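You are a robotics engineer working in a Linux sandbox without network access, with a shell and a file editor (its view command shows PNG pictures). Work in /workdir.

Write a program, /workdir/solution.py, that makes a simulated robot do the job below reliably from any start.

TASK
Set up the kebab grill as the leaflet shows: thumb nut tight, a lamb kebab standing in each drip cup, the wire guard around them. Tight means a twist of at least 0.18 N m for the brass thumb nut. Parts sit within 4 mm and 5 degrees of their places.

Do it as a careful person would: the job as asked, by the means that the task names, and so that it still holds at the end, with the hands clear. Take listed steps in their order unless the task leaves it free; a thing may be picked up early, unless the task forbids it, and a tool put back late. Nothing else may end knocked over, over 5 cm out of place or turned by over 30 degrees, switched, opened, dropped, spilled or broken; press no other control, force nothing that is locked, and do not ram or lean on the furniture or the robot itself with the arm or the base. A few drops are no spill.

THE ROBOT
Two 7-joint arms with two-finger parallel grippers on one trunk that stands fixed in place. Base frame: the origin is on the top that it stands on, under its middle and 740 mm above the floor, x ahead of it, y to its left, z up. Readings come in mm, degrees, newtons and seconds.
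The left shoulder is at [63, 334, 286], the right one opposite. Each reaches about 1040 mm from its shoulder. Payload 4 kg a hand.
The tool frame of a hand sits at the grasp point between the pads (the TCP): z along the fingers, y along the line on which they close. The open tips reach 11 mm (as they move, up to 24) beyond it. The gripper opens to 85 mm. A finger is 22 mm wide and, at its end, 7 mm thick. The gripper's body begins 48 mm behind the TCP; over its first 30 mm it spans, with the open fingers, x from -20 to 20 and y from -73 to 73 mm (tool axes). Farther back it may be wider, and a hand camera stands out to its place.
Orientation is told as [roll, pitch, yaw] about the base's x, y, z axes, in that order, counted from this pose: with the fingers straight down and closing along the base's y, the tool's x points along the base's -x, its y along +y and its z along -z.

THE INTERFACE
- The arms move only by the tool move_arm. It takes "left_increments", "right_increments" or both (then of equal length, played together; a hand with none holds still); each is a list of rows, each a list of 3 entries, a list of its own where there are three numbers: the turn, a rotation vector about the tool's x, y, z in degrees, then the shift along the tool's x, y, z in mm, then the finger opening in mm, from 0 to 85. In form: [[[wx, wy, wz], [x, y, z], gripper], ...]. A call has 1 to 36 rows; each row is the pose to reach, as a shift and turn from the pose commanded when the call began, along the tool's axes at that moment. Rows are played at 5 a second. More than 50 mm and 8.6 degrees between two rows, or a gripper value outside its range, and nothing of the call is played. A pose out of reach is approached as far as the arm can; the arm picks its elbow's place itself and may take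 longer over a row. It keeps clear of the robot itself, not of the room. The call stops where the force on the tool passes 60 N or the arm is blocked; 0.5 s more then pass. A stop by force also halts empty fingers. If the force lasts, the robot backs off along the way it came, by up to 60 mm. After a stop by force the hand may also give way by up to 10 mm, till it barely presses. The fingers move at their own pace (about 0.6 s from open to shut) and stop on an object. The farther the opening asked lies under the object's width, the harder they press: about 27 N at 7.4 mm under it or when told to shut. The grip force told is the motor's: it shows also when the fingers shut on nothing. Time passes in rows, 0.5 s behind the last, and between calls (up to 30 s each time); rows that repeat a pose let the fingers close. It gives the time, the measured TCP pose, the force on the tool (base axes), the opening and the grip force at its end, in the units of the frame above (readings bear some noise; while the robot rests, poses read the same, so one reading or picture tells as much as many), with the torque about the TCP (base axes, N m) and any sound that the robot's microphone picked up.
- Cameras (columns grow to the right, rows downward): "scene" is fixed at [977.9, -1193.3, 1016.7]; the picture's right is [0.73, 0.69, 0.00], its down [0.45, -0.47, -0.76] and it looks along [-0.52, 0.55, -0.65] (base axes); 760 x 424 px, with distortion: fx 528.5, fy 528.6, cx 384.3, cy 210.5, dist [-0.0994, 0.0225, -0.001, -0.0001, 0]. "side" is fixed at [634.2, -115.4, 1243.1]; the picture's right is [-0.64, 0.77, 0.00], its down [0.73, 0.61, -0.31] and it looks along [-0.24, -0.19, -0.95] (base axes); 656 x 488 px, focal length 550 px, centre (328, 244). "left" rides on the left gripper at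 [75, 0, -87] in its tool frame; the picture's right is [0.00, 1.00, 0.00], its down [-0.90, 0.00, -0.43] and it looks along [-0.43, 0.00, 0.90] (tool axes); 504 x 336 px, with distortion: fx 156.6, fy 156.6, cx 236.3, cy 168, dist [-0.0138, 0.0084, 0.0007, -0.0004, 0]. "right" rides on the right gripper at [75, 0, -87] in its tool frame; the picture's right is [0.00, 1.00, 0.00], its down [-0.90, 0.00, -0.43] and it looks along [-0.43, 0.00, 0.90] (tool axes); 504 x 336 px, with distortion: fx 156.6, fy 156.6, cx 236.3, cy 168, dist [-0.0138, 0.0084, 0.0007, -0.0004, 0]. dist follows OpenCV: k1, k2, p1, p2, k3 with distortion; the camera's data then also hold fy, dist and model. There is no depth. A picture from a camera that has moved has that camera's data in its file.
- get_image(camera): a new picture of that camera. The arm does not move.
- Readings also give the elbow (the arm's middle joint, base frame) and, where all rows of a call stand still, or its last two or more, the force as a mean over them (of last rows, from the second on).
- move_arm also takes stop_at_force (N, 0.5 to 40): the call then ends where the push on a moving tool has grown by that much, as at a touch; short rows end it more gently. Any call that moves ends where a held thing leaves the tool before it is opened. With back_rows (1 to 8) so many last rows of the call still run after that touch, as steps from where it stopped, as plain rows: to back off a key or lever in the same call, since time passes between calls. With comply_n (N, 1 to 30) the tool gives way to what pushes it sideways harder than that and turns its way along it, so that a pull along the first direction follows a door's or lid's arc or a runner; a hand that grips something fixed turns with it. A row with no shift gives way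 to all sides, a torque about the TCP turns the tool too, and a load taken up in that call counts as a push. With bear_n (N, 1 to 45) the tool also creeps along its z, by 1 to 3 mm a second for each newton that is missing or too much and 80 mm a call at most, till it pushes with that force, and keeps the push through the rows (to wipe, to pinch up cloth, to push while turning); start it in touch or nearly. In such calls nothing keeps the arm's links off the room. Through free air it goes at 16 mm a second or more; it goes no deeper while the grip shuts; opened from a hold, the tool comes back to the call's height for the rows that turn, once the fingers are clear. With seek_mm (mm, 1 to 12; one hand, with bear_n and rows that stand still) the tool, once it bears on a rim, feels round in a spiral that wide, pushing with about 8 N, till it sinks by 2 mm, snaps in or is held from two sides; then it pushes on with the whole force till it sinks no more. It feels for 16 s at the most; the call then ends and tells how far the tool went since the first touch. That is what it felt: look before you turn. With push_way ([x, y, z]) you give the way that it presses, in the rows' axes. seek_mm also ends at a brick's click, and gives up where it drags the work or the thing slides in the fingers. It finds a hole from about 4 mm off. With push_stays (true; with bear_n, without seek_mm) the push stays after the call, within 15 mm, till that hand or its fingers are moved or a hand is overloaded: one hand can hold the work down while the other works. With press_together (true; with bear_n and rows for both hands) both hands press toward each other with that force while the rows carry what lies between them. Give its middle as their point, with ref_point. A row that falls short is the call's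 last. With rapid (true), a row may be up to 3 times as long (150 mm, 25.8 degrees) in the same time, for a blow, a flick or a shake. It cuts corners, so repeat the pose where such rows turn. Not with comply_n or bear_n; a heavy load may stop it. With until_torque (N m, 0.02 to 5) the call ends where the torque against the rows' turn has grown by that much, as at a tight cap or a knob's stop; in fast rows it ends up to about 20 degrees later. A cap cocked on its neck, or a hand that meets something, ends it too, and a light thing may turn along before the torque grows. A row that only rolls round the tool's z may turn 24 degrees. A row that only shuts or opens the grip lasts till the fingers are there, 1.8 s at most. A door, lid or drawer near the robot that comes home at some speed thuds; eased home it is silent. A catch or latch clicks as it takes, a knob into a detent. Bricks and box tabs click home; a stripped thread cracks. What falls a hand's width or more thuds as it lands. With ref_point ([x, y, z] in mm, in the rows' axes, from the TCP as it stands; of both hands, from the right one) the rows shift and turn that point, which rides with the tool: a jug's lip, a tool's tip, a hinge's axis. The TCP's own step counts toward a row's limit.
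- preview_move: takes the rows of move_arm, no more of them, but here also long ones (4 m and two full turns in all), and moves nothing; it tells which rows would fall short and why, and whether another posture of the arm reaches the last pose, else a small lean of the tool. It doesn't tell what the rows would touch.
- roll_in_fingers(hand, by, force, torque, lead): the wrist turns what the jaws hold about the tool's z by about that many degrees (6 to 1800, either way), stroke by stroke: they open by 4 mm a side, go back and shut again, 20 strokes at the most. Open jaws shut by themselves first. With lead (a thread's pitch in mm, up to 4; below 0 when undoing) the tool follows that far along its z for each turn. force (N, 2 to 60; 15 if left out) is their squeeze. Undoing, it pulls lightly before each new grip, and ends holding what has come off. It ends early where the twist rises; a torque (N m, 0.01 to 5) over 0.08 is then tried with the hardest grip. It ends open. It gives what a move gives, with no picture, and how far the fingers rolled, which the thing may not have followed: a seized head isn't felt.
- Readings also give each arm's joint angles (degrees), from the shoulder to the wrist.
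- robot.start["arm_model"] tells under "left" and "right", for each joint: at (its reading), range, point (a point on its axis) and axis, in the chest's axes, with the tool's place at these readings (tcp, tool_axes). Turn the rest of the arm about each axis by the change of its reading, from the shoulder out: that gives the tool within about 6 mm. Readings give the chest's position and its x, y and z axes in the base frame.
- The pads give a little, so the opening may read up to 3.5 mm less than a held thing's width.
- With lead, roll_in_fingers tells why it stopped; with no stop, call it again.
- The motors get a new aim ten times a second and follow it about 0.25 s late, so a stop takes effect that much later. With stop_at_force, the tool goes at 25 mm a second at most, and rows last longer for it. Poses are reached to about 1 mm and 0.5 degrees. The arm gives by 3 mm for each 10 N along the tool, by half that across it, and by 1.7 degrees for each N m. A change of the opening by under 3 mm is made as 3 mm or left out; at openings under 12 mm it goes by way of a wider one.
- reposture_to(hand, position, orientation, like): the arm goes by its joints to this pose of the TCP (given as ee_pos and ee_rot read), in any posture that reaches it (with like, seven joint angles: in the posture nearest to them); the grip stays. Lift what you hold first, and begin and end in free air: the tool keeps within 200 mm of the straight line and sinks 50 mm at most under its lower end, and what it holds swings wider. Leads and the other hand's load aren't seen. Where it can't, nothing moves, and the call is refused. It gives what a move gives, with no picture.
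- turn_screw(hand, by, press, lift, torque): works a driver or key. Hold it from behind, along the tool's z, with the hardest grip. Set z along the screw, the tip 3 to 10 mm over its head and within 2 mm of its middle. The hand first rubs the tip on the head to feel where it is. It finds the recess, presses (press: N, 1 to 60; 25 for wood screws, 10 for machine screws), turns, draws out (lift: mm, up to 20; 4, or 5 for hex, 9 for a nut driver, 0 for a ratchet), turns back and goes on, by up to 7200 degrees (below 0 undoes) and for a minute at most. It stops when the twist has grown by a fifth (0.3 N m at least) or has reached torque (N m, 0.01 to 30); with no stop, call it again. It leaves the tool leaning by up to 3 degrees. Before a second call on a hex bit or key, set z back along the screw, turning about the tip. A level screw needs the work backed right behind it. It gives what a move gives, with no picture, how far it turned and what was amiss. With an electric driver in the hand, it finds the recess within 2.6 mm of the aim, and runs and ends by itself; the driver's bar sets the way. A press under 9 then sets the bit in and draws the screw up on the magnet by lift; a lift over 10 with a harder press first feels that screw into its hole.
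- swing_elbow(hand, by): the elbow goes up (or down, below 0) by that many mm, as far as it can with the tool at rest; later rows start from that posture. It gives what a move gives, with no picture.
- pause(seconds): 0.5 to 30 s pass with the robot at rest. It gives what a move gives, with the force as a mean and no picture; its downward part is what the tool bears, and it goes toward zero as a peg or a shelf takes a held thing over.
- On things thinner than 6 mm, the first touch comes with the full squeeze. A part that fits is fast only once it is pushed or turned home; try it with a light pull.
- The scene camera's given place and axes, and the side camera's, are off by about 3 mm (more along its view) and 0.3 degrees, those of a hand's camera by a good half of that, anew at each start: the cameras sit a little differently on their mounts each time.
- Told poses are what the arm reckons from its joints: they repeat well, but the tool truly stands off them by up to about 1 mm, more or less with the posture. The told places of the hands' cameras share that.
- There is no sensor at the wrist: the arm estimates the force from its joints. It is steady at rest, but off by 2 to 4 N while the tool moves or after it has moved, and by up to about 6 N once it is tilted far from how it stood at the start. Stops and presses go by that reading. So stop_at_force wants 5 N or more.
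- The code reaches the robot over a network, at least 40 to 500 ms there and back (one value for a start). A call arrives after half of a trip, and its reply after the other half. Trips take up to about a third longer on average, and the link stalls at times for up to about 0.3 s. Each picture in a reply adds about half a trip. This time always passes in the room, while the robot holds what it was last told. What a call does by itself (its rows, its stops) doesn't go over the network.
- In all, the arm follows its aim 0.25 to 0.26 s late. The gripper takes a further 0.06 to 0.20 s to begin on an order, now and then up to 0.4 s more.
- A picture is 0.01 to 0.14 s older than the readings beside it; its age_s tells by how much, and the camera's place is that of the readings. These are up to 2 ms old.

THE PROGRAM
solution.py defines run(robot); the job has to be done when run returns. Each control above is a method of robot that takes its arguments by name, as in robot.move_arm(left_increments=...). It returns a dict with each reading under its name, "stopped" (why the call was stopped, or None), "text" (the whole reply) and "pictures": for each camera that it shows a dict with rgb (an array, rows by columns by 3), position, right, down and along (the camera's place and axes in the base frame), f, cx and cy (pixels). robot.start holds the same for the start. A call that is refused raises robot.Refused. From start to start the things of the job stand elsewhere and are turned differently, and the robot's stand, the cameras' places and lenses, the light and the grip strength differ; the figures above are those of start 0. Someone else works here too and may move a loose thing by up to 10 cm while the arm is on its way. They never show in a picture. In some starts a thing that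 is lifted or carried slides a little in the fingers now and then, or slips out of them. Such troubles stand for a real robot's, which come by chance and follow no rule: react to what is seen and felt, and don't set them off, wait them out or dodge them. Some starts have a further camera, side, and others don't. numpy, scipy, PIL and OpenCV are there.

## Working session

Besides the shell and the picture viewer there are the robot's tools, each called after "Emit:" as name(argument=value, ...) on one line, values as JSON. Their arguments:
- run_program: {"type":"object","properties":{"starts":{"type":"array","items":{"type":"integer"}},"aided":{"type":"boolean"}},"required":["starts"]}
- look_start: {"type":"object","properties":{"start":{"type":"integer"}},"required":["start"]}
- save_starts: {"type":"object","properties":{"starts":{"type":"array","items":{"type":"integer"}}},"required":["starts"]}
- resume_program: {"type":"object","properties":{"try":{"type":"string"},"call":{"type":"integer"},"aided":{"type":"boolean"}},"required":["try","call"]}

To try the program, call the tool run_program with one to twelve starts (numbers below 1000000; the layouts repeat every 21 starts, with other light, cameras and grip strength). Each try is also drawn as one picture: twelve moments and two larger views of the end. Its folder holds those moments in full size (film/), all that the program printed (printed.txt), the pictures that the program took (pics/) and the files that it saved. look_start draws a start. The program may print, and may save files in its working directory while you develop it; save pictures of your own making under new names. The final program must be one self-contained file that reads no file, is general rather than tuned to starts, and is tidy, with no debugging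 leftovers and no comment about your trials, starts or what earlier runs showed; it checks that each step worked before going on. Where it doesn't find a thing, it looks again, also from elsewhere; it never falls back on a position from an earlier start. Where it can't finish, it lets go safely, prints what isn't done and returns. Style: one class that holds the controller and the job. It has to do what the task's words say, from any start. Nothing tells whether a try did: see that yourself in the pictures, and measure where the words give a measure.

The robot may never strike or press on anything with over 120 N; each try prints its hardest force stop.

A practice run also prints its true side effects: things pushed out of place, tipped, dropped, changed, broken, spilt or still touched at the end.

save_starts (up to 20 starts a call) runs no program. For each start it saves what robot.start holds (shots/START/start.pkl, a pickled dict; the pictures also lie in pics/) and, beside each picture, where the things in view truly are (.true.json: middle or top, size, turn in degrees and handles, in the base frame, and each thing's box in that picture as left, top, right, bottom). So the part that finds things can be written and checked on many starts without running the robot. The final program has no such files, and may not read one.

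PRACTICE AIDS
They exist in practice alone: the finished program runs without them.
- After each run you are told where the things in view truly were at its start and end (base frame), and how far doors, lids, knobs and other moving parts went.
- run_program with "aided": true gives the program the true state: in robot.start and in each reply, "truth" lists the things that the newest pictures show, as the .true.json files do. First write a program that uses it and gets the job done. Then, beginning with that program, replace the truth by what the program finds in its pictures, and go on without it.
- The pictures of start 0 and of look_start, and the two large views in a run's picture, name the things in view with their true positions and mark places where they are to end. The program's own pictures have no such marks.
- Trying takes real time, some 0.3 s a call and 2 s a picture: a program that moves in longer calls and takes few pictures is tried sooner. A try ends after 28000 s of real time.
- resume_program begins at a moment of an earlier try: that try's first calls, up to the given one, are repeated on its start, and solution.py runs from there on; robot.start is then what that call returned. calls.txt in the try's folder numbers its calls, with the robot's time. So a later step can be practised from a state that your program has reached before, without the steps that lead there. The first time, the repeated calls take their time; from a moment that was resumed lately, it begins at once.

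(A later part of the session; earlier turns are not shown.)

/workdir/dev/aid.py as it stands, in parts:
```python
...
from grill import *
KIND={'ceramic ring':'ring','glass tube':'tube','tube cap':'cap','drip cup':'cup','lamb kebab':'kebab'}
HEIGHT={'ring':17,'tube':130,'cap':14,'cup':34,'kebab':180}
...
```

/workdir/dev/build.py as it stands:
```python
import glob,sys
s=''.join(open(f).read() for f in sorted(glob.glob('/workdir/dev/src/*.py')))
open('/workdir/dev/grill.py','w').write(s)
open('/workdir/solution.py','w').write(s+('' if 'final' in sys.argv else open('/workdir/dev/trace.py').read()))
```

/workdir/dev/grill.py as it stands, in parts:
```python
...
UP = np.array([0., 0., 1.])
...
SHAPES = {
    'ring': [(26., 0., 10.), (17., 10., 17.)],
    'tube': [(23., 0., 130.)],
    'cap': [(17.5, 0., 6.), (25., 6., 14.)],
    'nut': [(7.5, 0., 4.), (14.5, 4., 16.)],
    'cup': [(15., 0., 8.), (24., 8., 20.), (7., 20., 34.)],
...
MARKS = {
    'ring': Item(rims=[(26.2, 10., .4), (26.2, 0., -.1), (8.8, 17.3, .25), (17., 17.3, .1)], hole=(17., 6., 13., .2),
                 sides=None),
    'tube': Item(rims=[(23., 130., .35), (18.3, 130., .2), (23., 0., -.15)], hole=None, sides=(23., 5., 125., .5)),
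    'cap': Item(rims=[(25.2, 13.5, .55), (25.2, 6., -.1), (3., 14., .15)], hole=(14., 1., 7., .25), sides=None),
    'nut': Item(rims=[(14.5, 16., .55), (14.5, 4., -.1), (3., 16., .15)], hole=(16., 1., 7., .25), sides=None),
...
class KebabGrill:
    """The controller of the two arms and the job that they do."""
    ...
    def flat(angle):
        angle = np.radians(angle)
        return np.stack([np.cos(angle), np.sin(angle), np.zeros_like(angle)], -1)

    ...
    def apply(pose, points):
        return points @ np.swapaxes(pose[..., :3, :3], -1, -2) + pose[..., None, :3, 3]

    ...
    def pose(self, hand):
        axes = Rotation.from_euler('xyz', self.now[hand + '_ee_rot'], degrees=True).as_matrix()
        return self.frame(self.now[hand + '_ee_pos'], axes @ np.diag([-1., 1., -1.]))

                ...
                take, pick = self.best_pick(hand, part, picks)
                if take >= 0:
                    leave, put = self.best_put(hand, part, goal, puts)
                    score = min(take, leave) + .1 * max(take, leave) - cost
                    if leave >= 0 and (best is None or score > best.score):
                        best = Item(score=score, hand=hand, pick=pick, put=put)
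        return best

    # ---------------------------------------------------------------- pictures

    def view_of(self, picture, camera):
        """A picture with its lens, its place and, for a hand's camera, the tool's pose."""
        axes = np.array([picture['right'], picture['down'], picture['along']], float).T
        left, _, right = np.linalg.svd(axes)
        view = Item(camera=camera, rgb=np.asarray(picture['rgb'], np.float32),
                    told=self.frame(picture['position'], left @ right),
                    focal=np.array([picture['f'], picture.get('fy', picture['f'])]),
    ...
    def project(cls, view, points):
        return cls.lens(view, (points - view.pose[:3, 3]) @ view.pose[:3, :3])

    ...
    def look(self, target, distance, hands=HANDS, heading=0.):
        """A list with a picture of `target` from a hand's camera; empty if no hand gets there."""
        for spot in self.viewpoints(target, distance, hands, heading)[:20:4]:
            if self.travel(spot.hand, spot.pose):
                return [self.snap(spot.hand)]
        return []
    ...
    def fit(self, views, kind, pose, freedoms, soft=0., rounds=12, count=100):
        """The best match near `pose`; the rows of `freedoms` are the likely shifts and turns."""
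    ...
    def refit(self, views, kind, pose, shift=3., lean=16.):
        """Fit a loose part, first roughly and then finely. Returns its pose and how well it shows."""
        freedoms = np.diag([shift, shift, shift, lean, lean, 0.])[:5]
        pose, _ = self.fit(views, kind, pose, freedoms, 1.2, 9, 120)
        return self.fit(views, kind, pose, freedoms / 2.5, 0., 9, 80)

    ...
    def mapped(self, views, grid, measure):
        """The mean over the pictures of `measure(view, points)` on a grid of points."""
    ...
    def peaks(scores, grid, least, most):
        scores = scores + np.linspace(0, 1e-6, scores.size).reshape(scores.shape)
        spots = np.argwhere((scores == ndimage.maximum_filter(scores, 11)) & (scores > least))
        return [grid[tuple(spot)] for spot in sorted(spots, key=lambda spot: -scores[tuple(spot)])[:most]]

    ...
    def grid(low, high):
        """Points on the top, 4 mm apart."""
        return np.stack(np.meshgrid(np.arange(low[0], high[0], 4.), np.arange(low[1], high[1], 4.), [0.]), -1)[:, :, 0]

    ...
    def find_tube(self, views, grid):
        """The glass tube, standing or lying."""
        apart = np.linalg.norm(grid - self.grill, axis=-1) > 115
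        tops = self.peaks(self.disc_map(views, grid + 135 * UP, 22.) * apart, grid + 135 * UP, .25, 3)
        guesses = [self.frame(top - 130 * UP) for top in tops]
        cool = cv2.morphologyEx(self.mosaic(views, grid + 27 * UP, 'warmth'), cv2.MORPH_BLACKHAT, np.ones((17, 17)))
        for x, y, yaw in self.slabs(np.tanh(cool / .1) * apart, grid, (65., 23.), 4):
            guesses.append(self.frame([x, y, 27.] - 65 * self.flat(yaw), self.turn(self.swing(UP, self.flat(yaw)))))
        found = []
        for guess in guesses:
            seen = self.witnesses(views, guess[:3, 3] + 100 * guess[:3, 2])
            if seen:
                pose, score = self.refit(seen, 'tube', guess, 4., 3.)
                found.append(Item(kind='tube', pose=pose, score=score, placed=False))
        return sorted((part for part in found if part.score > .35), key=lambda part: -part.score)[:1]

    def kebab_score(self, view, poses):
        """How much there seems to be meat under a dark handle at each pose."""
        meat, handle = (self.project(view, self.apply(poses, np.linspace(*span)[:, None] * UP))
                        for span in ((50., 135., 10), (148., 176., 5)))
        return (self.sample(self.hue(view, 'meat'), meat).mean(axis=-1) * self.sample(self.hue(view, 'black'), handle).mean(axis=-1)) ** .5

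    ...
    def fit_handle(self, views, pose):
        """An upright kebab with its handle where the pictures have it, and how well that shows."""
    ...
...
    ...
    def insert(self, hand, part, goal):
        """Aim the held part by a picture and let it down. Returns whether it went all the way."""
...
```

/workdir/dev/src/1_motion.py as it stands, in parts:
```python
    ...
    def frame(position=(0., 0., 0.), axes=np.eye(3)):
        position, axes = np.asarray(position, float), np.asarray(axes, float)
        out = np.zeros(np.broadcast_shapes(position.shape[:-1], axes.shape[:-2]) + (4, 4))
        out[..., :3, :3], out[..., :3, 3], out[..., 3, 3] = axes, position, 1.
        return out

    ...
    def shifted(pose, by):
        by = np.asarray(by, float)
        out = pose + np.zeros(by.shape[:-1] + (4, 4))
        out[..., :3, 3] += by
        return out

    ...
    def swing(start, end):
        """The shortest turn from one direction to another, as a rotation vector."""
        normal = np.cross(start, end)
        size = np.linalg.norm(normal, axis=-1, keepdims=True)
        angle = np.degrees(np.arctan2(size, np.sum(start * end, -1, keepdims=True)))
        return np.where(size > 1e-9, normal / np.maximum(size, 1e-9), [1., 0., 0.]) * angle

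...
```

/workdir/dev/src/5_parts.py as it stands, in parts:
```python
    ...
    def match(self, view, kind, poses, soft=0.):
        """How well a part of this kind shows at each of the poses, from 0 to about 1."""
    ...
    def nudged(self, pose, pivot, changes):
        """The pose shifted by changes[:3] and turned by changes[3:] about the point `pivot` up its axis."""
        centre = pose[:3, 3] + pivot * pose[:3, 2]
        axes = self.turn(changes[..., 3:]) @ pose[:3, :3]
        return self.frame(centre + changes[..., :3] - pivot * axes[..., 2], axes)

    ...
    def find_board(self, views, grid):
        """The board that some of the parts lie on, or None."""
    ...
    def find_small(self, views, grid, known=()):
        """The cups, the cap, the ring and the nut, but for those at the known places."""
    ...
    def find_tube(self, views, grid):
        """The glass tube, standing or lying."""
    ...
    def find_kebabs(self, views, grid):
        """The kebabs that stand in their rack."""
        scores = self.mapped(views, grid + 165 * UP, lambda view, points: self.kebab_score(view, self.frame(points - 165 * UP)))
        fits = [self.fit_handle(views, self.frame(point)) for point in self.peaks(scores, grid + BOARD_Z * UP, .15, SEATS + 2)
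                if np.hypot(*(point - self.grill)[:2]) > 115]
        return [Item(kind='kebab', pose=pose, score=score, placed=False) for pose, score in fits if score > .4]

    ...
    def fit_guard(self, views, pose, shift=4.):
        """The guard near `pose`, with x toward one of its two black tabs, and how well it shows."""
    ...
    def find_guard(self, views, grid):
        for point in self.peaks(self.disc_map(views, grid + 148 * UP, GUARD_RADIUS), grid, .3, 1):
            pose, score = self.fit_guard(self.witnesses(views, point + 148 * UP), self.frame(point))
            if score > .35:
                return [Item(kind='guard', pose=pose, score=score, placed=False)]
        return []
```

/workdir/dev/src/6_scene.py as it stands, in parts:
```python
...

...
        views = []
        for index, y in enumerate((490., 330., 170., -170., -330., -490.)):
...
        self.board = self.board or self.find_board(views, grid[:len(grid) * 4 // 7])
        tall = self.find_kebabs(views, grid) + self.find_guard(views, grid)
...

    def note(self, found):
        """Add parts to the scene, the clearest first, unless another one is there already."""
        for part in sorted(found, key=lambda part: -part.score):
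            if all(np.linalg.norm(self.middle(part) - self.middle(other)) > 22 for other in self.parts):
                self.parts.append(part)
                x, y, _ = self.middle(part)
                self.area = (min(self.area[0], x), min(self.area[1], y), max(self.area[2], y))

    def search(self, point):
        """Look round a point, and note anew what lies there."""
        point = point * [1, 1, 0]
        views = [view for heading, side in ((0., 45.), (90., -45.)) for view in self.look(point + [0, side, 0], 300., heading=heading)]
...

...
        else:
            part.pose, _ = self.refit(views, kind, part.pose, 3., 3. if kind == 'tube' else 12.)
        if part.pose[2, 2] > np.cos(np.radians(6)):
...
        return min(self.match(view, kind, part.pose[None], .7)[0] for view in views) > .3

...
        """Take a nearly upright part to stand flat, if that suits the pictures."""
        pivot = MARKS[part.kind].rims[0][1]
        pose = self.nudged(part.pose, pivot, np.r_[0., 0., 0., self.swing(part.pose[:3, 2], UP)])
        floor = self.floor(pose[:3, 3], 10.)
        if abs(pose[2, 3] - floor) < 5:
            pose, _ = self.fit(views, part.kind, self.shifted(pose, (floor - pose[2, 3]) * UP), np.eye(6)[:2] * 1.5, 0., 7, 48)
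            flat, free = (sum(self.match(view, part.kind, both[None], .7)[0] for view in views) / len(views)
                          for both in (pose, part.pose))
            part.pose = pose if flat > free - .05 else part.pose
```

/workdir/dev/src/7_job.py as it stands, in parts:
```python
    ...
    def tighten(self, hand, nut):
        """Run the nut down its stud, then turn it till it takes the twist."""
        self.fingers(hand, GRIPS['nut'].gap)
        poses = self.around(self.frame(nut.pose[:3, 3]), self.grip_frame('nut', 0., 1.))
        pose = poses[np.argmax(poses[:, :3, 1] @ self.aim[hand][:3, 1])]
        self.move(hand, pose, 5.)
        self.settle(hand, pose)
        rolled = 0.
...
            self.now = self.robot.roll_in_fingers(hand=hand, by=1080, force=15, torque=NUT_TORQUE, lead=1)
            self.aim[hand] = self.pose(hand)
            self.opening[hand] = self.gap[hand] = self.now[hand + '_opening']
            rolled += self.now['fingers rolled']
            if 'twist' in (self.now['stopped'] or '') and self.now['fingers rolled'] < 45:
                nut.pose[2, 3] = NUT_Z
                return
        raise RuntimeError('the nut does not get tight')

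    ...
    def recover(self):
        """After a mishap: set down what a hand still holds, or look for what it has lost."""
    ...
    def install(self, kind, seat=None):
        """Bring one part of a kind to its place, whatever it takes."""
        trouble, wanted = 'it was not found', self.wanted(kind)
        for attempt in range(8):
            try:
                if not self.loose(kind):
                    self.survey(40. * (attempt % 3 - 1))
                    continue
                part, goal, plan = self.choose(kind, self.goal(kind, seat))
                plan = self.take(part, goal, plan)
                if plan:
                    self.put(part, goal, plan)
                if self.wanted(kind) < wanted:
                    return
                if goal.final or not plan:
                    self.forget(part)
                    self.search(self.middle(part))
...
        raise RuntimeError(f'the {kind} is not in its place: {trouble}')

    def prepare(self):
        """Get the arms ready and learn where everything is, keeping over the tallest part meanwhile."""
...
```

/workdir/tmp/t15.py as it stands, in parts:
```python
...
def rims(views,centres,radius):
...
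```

View /workdir/runs/022_start1/film.png

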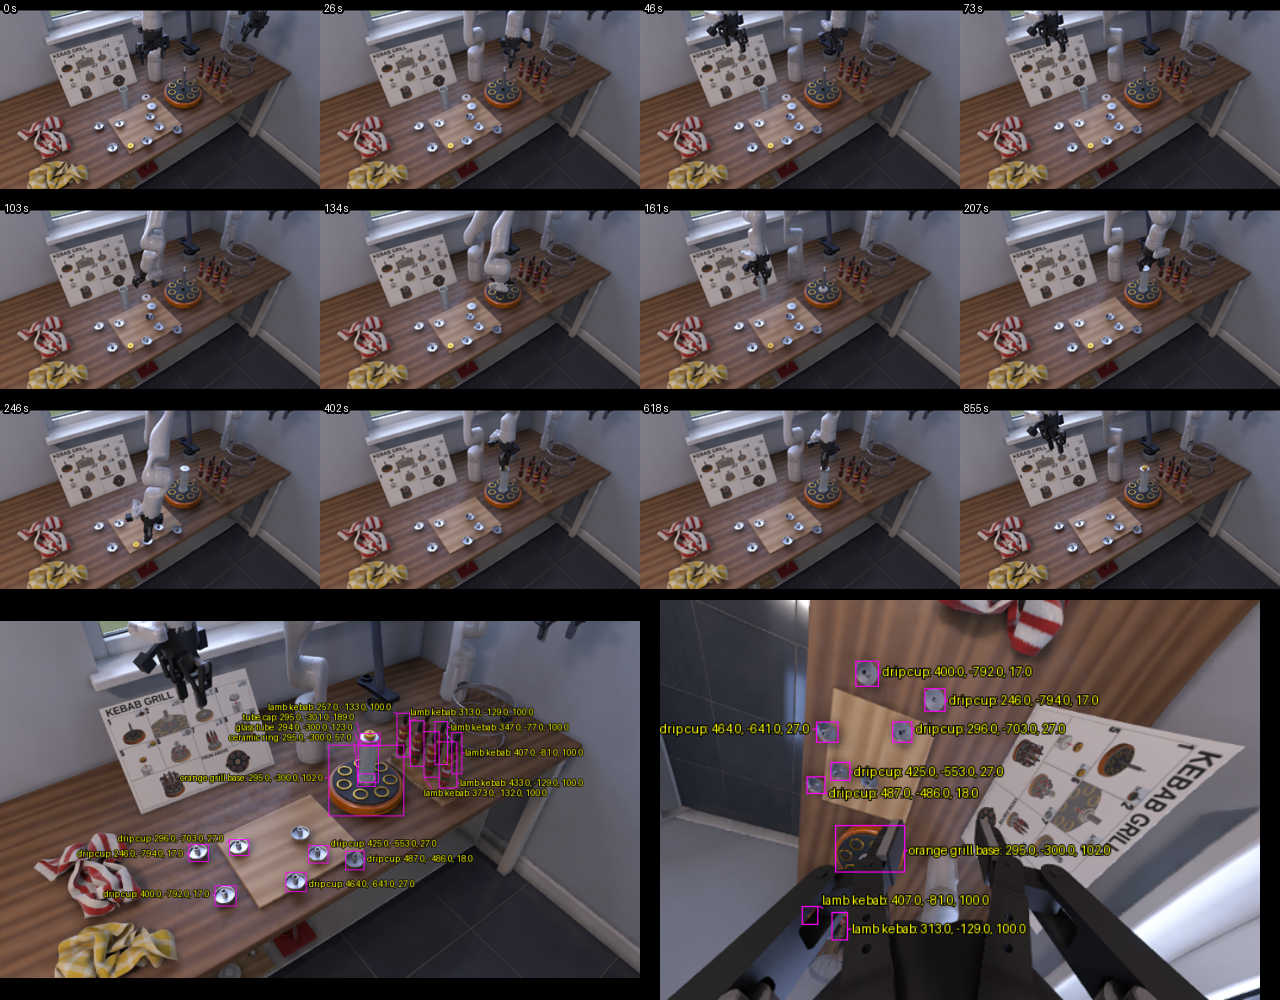

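```bash
cd /workdir && cat > tmp/r.py <<'E'
import sys,pickle,glob,json,time,copy
sys.path.insert(0,'/workdir/dev')
from grill import *
import grill
np.set_printoptions(precision=1,suppress=True,linewidth=220)
KIND={'ceramic ring':'ring','glass tube':'tube','tube cap':'cap','drip cup':'cup','lamb kebab':'kebab'}
def rundir(r): return glob.glob(f'/workdir/runs/{r}*')[0] if not r.startswith('/') else r
def path(r,n): return glob.glob(f'{rundir(r)}/{n:03d}_*.pkl')[0]
def load(f):
    """state and view as at that picture"""
    d=pickle.load(open(f,'rb')); A=KebabGrill.__new__(KebabGrill); A.__dict__.update(d['state']); A.now=d
    c,p=list(d['pictures'].items())[0]; v=A.view_of(p,c); v.truth=d.get('truth'); v.file=f
    return A,v
def L(r,n): return load(path(r,n))
def crop(A,v,c,half=32,sc=4):
    u=A.project(v,np.array(c,float))
    im=cv2.getRectSubPix(np.ascontiguousarray(v.rgb),(2*half+1,2*half+1),tuple(map(float,u)))
    return cv2.resize(im,None,fx=sc,fy=sc,interpolation=cv2.INTER_CUBIC).clip(0,255).astype(np.uint8)
def draw(A,v,kind,pose,half=32,sc=4,marks=True):
    c=pose[:3,3]+pose[:3,2]*SHAPES[kind][-1][2]/2; im=crop(A,v,c,half,sc); u=A.project(v,c); m=MARKS[kind]
    for r,z in [(r,z) for r,z,w in m.rims]*marks:
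        px=(A.project(v,A.apply(pose,r*A.flat(np.arange(0,360,20.))+z*UP))-u+half+.5)*sc-.5
        for p in px: cv2.circle(im,tuple(np.round(p).astype(int).tolist()),1,(0,255,0),-1)
    return im
def sheet(ims,cols,out='/workdir/tmp/a.png',labels=None):
    h=max(i.shape[0] for i in ims); w=max(i.shape[1] for i in ims); W=np.zeros((h*-(-len(ims)//cols),w*cols,3),np.uint8)
    for k,i in enumerate(ims):
        y,x=k//cols*h,k%cols*w; W[y:y+i.shape[0],x:x+i.shape[1]]=i
        if labels: cv2.putText(W,str(labels[k]),(x+3,y+14),0,.45,(255,255,0),1)
    cv2.imwrite(out,W[...,::-1])
def tilt(P): return np.degrees(np.arccos(np.clip(P[2,2],-1,1)))
E
python - <<'E'
import sys; sys.path.insert(0,'/workdir/tmp')
from r import *
ims=[]
for n in (34,35,38,39,40,41,26,27):
    A,v=L('022',n); p=[p for p in A.parts if p.kind==('nut' if n>30 else 'tube')][0]
    P=p.pose if n!=40 else v.tool@p.hold
    ims.append(draw(A,v,p.kind,P,36,5))
sheet(ims,4)
E
```

```text
(no output)
```

View /workdir/tmp/a.png

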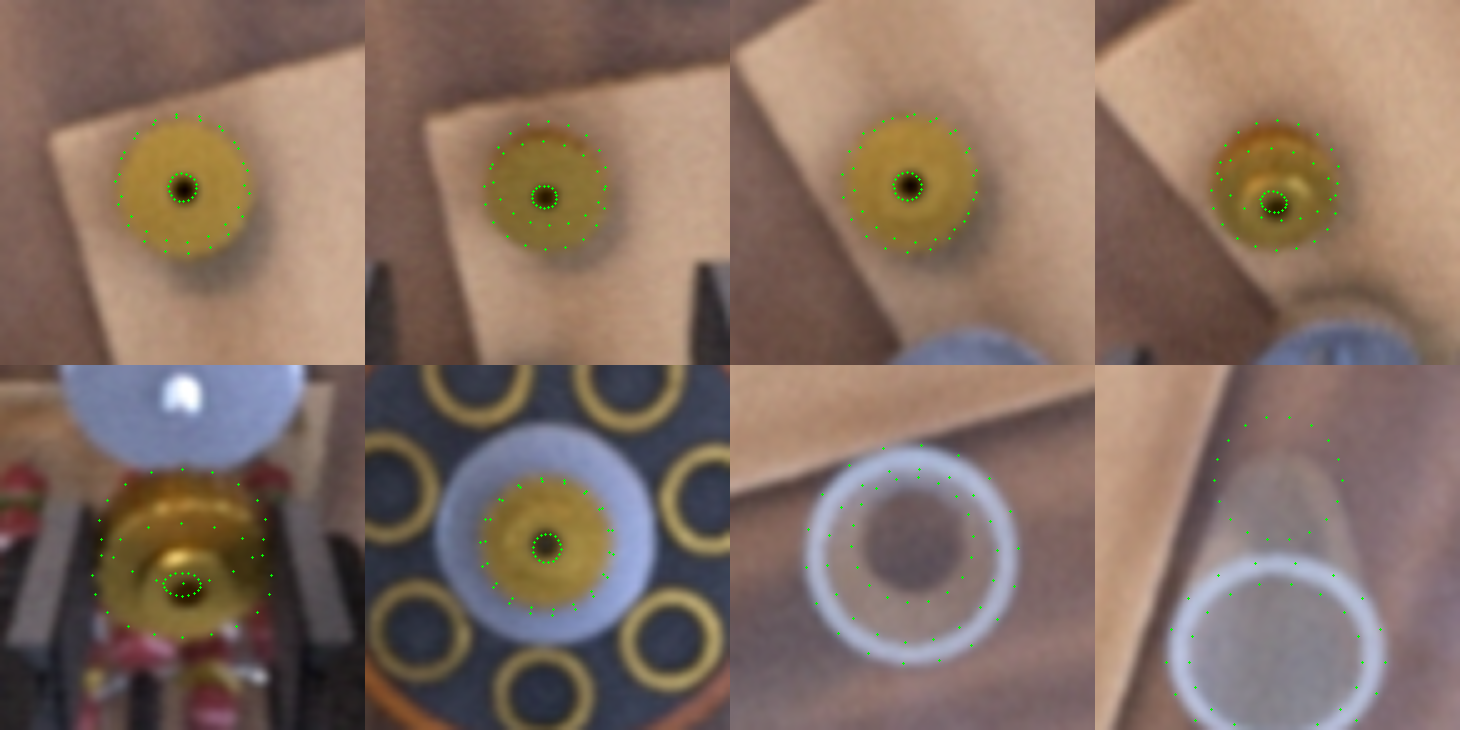

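```bash
cd /workdir && python - <<'E'
import sys; sys.path.insert(0,'/workdir/tmp')
from r import *
A,v1=L('022',34); A,v2=L('022',35); p=[p for p in A.parts if p.kind=='nut'][0]
for rad in (13.5,14,14.5,15):
  for h in (15,16,17):
    MARKS['nut'].rims=[(rad,h,.55),(rad,4.,-.1),(3.,h,.15)]; MARKS['nut'].hole=(h,1.,7.,.25)
    P,s=A.fit([v1,v2],'nut',A.frame([442,-722,10]),np.eye(6)[:2]*1.5,0.,7,48)
    F,t=A.refit([v1,v2],'nut',P,3.,12.)
    print(rad,h,P[:3,3],'%.3f'%s,F[:3,3],'%.0f %.3f'%(tilt(F),t))
ims=[draw(A,v,'nut',P,20,10,False) for v in (v1,v2)]
for f in ('nut_held','nut_over'):
    d=pickle.load(open(f'runs/012_start1/{f}.pkl','rb')); A.now=d; c,pp=list(d['pictures'].items())[0]; v=A.view_of(pp,c)
    ims.append(crop(A,v,A.apply(v.tool,np.array([[0,0,16.]]))[0],29,7))
sheet(ims,4)
E
```

```text
13.5 15 [ 442.8 -721.3   10. ] 0.721 [ 440.8 -720.6   11.1] 9 0.748
13.5 16 [ 442.7 -721.4   10. ] 0.725 [ 440.6 -719.8   10.1] 10 0.746
13.5 17 [ 442.6 -721.6   10. ] 0.725 [ 445.1 -720.2    8.9] 10 0.743
14 15 [ 442.7 -721.2   10. ] 0.748 [ 440.8 -719.1    9.6] 12 0.776
14 16 [ 442.7 -721.4   10. ] 0.747 [ 440.8 -719.     8.6] 12 0.775
14 17 [ 442.6 -721.6   10. ] 0.739 [ 441.6 -718.7    7.8] 10 0.775
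14.5 15 [ 442.7 -721.2   10. ] 0.757 [ 441.2 -718.5    8.3] 13 0.798
14.5 16 [ 442.6 -721.4   10. ] 0.747 [ 441.1 -718.2    7.3] 13 0.798
14.5 17 [ 442.6 -721.6   10. ] 0.733 [ 441.  -718.2    7. ] 13 0.796
15 15 [ 442.6 -721.4   10. ] 0.742 [ 441.1 -718.6    7.1] 12 0.800
15 16 [ 442.6 -721.6   10. ] 0.725 [ 440.4 -718.3    6.5] 14 0.801
15 17 [ 442.6 -721.8   10. ] 0.704 [ 441.3 -717.8    5.4] 12 0.798
```

View /workdir/tmp/a.png

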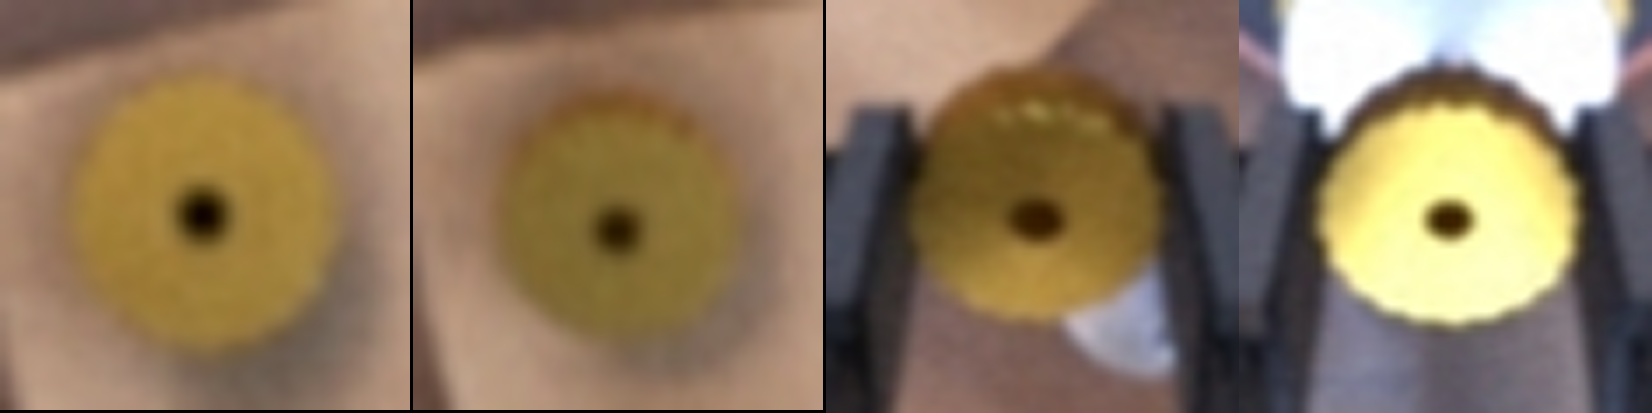

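```bash
cd /workdir && python - <<'E'
import sys; sys.path.insert(0,'/workdir/tmp')
from r import *
fs=sorted(glob.glob('runs/022_start1/*survey.pkl')); vs=[load(f)[1] for f in fs]; A=load(fs[-1])[0]
g=A.grid(A.grill+[-260,-660,0],A.grill+[270,660,0])
sc=A.mapped(vs,g+165*UP,lambda view,points:A.kebab_score(view,A.frame(points-165*UP)))
for p in A.peaks(sc,g+10*UP,.1,16):
    i=((p-g[0,0])/4).round().astype(int); P,s=A.fit_handle(vs,A.frame(p)); print(p,'%.2f'%sc[i[1],i[0]],P[:3,3],'%.2f'%s)
sheet([v.rgb.astype(np.uint8) for v in vs[:6]],3)
for v in vs[:6]: print(v.camera,v.pose[:3,3]-A.grill,v.pose[:3,2])
E
```

```text
[411.3 -83.7  10. ] 0.56 [408.9 -82.5  10. ] 1.19
[287.3 -75.7  10. ] 0.52 [286.8 -74.6  10. ] 1.15
[ 371.3 -135.7   10. ] 0.51 [ 371.6 -131.7   10. ] 1.04
[351.3 -71.7  10. ] 0.47 [350.  -75.3  10. ] 1.12
[ 311.3 -127.7   10. ] 0.44 [ 311.6 -126.8   10. ] 1.01
[ 259.3 -147.7   10. ] 0.36 [ 259.8 -148.4   10. ] 0.68
[ 183.3 -927.7   10. ] 0.33 [ 187.  -921.7   10. ] 0.45
[ 275.3 -939.7   10. ] 0.31 [ 277.2 -938.5   10. ] 0.39
[ 131.3 -931.7   10. ] 0.30 [ 132.6 -933.    10. ] 0.34
[ 135.3 -891.7   10. ] 0.29 [ 130.3 -894.4   10. ] 0.50
[ 423.3 -119.7   10. ] 0.20 [ 430.9 -126.3   10. ] 0.90
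[ 251.3 -907.7   10. ] 0.14 [ 249.1 -910.    10. ] 0.24
left [-40.8 491.4 345.1] [-0.5  0.  -0.9]
left [121.6 491.7 346.3] [-0.3  0.  -1. ]
left [121.4 331.7 346.6] [-0.3  0.  -1. ]
left [-58.1 331.7 346.7] [-0.3  0.  -1. ]
left [-58.5 171.4 346.3] [-0.3  0.  -1. ]
left [121.4 172.  346.3] [-0.3  0.  -1. ]
```

View /workdir/tmp/a.png

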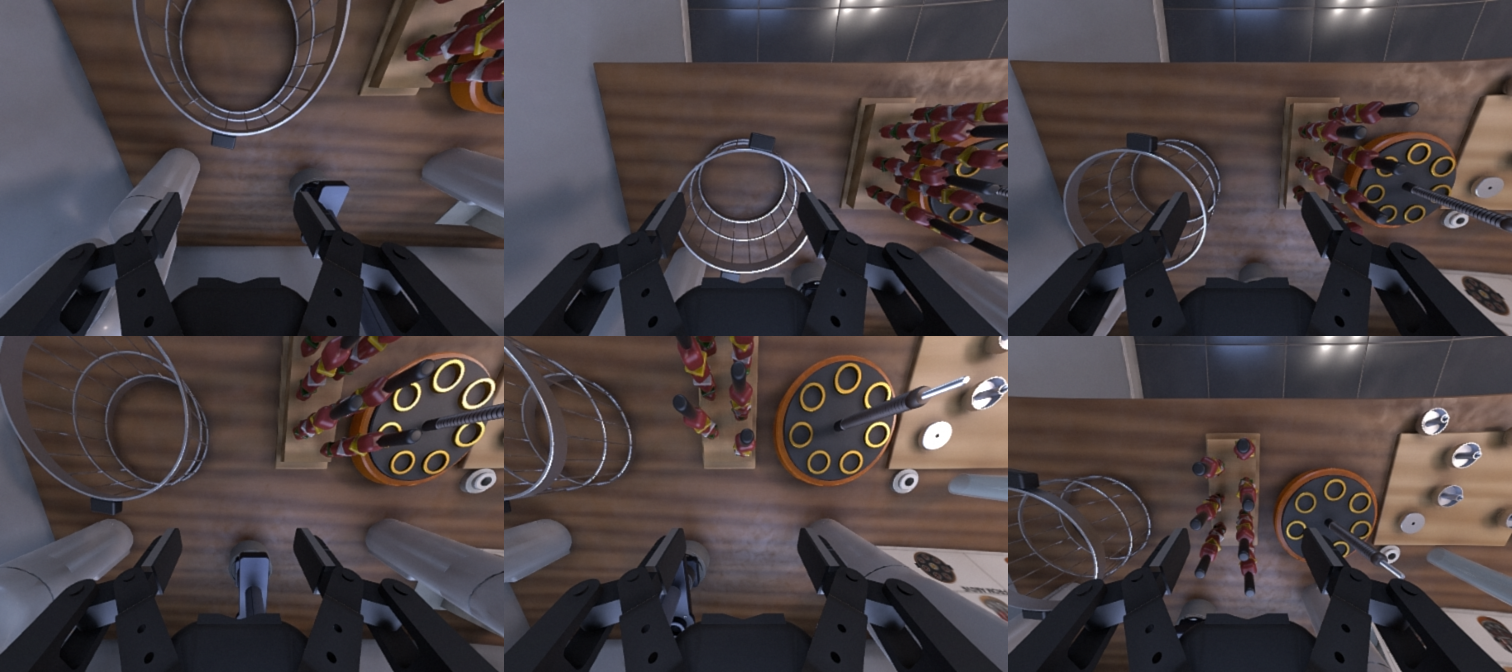

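```bash
cd /workdir && cat > tmp/ed.py <<'E'
def sub(f,a,b):
    f='/workdir/dev/src/'+f if '/' not in f else f
    s=open(f).read(); assert s.count(a)==1,(f,a,s.count(a)); open(f,'w').write(s.replace(a,b))
def put(f,name,text):
    """replace method `name` (with decorators) by text"""
    import re
    f='/workdir/dev/src/'+f; s=open(f).read()
    m=re.search(r'(    @\w+\n)?    def '+name+r'\(.*?(?=\n\n    (?:def |@|# -)|\n\n\ndef |\n*\Z)',s,re.S); assert m,name
    rest=s[m.end():]
    s=s[:m.start()]+text.strip('\n')+rest if text.strip() else s[:m.start()]+rest.lstrip('\n')
    open(f,'w').write(s if s.endswith('\n') else s+'\n')
E
python - <<'E'
import sys; sys.path.insert(0,'/workdir/tmp')
from ed import *
put('6_scene.py','survey','''
    def survey(self, shift=0.):
        """Look over the top on both sides of the grill and note all loose parts."""
        views = []
        for index, y in enumerate((-490., -330., -170., 170., 330., 490.)[::1 if self.busy == 'right' else -1]):
            for x in (-70., 110.)[::(-1) ** index]:
                views += self.look(self.grill + [x, y + shift, 0.], 350., heading=2 * shift)
        grid = self.grid(self.grill + [-260, -660, 0], self.grill + [270, 660, 0])
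        self.board = self.board or self.find_board(views, grid)
        tall = self.view_rack(self.find_kebabs(views, grid)) + self.find_guard(views, grid)
        found = tall + self.find_small(views, grid, [part.pose[:3, 3] for part in tall]) + self.find_tube(views, grid)
        self.parts = [part for part in self.parts if part.placed]
        self.note(found)

    def view_rack(self, kebabs):
        """All the kebabs that stand with the given ones; they hide each other, so look from four sides."""
        if not kebabs:
            return []
        feet = np.array([part.pose[:3, 3] for part in sorted(kebabs, key=lambda part: -part.score)])
        feet = feet[np.linalg.norm(feet - feet[0], axis=1) < 200]
        middle = (feet.min(axis=0) + feet.max(axis=0)) / 2
        views = [view for side in ([-45, -75, 0], [45, -75, 0], [45, 75, 0], [-45, 75, 0]) for view in self.look(middle + side, 350.)]
        return self.find_kebabs(views, self.grid(middle - 170, middle + 170)) if views else kebabs
''')
put('6_scene.py','examine','''
    def examine(self, part, views):
        """Fit a part anew in close pictures. Returns whether they all show it."""
        kind = part.kind
        if kind == 'kebab' and part.pose[2, 2] > .5:
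            part.pose, score = self.fit_handle(views, part.pose)
            return score > .6
        if kind == 'guard':
            part.pose, _ = self.fit_guard(views, part.pose, 3.)
        else:
            part.pose, _ = self.refit(views, kind, part.pose, 3., 2. if kind == 'tube' else 12.)
        if part.pose[2, 2] > .9:
            self.level(part, views)
        return min(self.shows([view], kind, part.pose) for view in views) > .3

    def shows(self, views, kind, pose):
        return sum(self.match(view, kind, pose[None], .7)[0] for view in views) / len(views)
''')
put('6_scene.py','level','''
    def level(self, part, views):
        """Take a part to stand flat, unless the pictures clearly have it leaning on something."""
        pose = self.nudged(part.pose, MARKS[part.kind].rims[0][1], np.r_[0., 0., 0., self.swing(part.pose[:3, 2], UP)])
        radius = SHAPES[part.kind][0][0]
        floors = {float(self.floor(pose[:3, 3], grow)) for grow in (-radius - 2, radius + 8 * (part.kind == 'cap') + 2)}
        flats = [self.fit(views, part.kind, self.shifted(pose, (floor - pose[2, 3]) * UP), np.eye(6)[:2] * 2, 0., 8, 48)[0]
                 for floor in floors]
        flat = max(flats, key=lambda flat: self.shows(views, part.kind, flat))
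        doubt = .3 if part.kind in ('tube', 'guard') else .12 if len(floors) == 1 else .06
        if self.shows(views, part.kind, flat) > self.shows(views, part.kind, part.pose) - doubt:
            part.pose = flat
''')
sub('5_parts.py','for pose, score in fits if score > .4]','for pose, score in fits if score > .55]')
sub('7_job.py','''            except (RuntimeError, self.robot.Refused) as error:
                trouble = error
                self.recover()
''','''            except (RuntimeError, self.robot.Refused) as error:
                if str(error) == str(trouble) and not any(self.load.values()):
                    break
                trouble = error
                self.recover()
''')
sub('7_job.py',"for _ in range(8):\n            self.now = self.robot.roll","for _ in range(5):\n            self.now = self.robot.roll")
E
python dev/build.py && python - <<'E'
import sys; sys.path.insert(0,'/workdir/tmp')
from r import *
fs=sorted(glob.glob('runs/022_start1/*survey.pkl')); vs=[load(f)[1] for f in fs]; A=load(fs[-1])[0]
g=A.grid(A.grill+[-260,-660,0],A.grill+[270,660,0]); print(A.find_board(vs,g))
E
```

```text
namespace(middle=array([ 344.3, -592. ,    0. ]), yaw=np.float64(0.02766558566758138), score=np.float32(0.6943794))
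```

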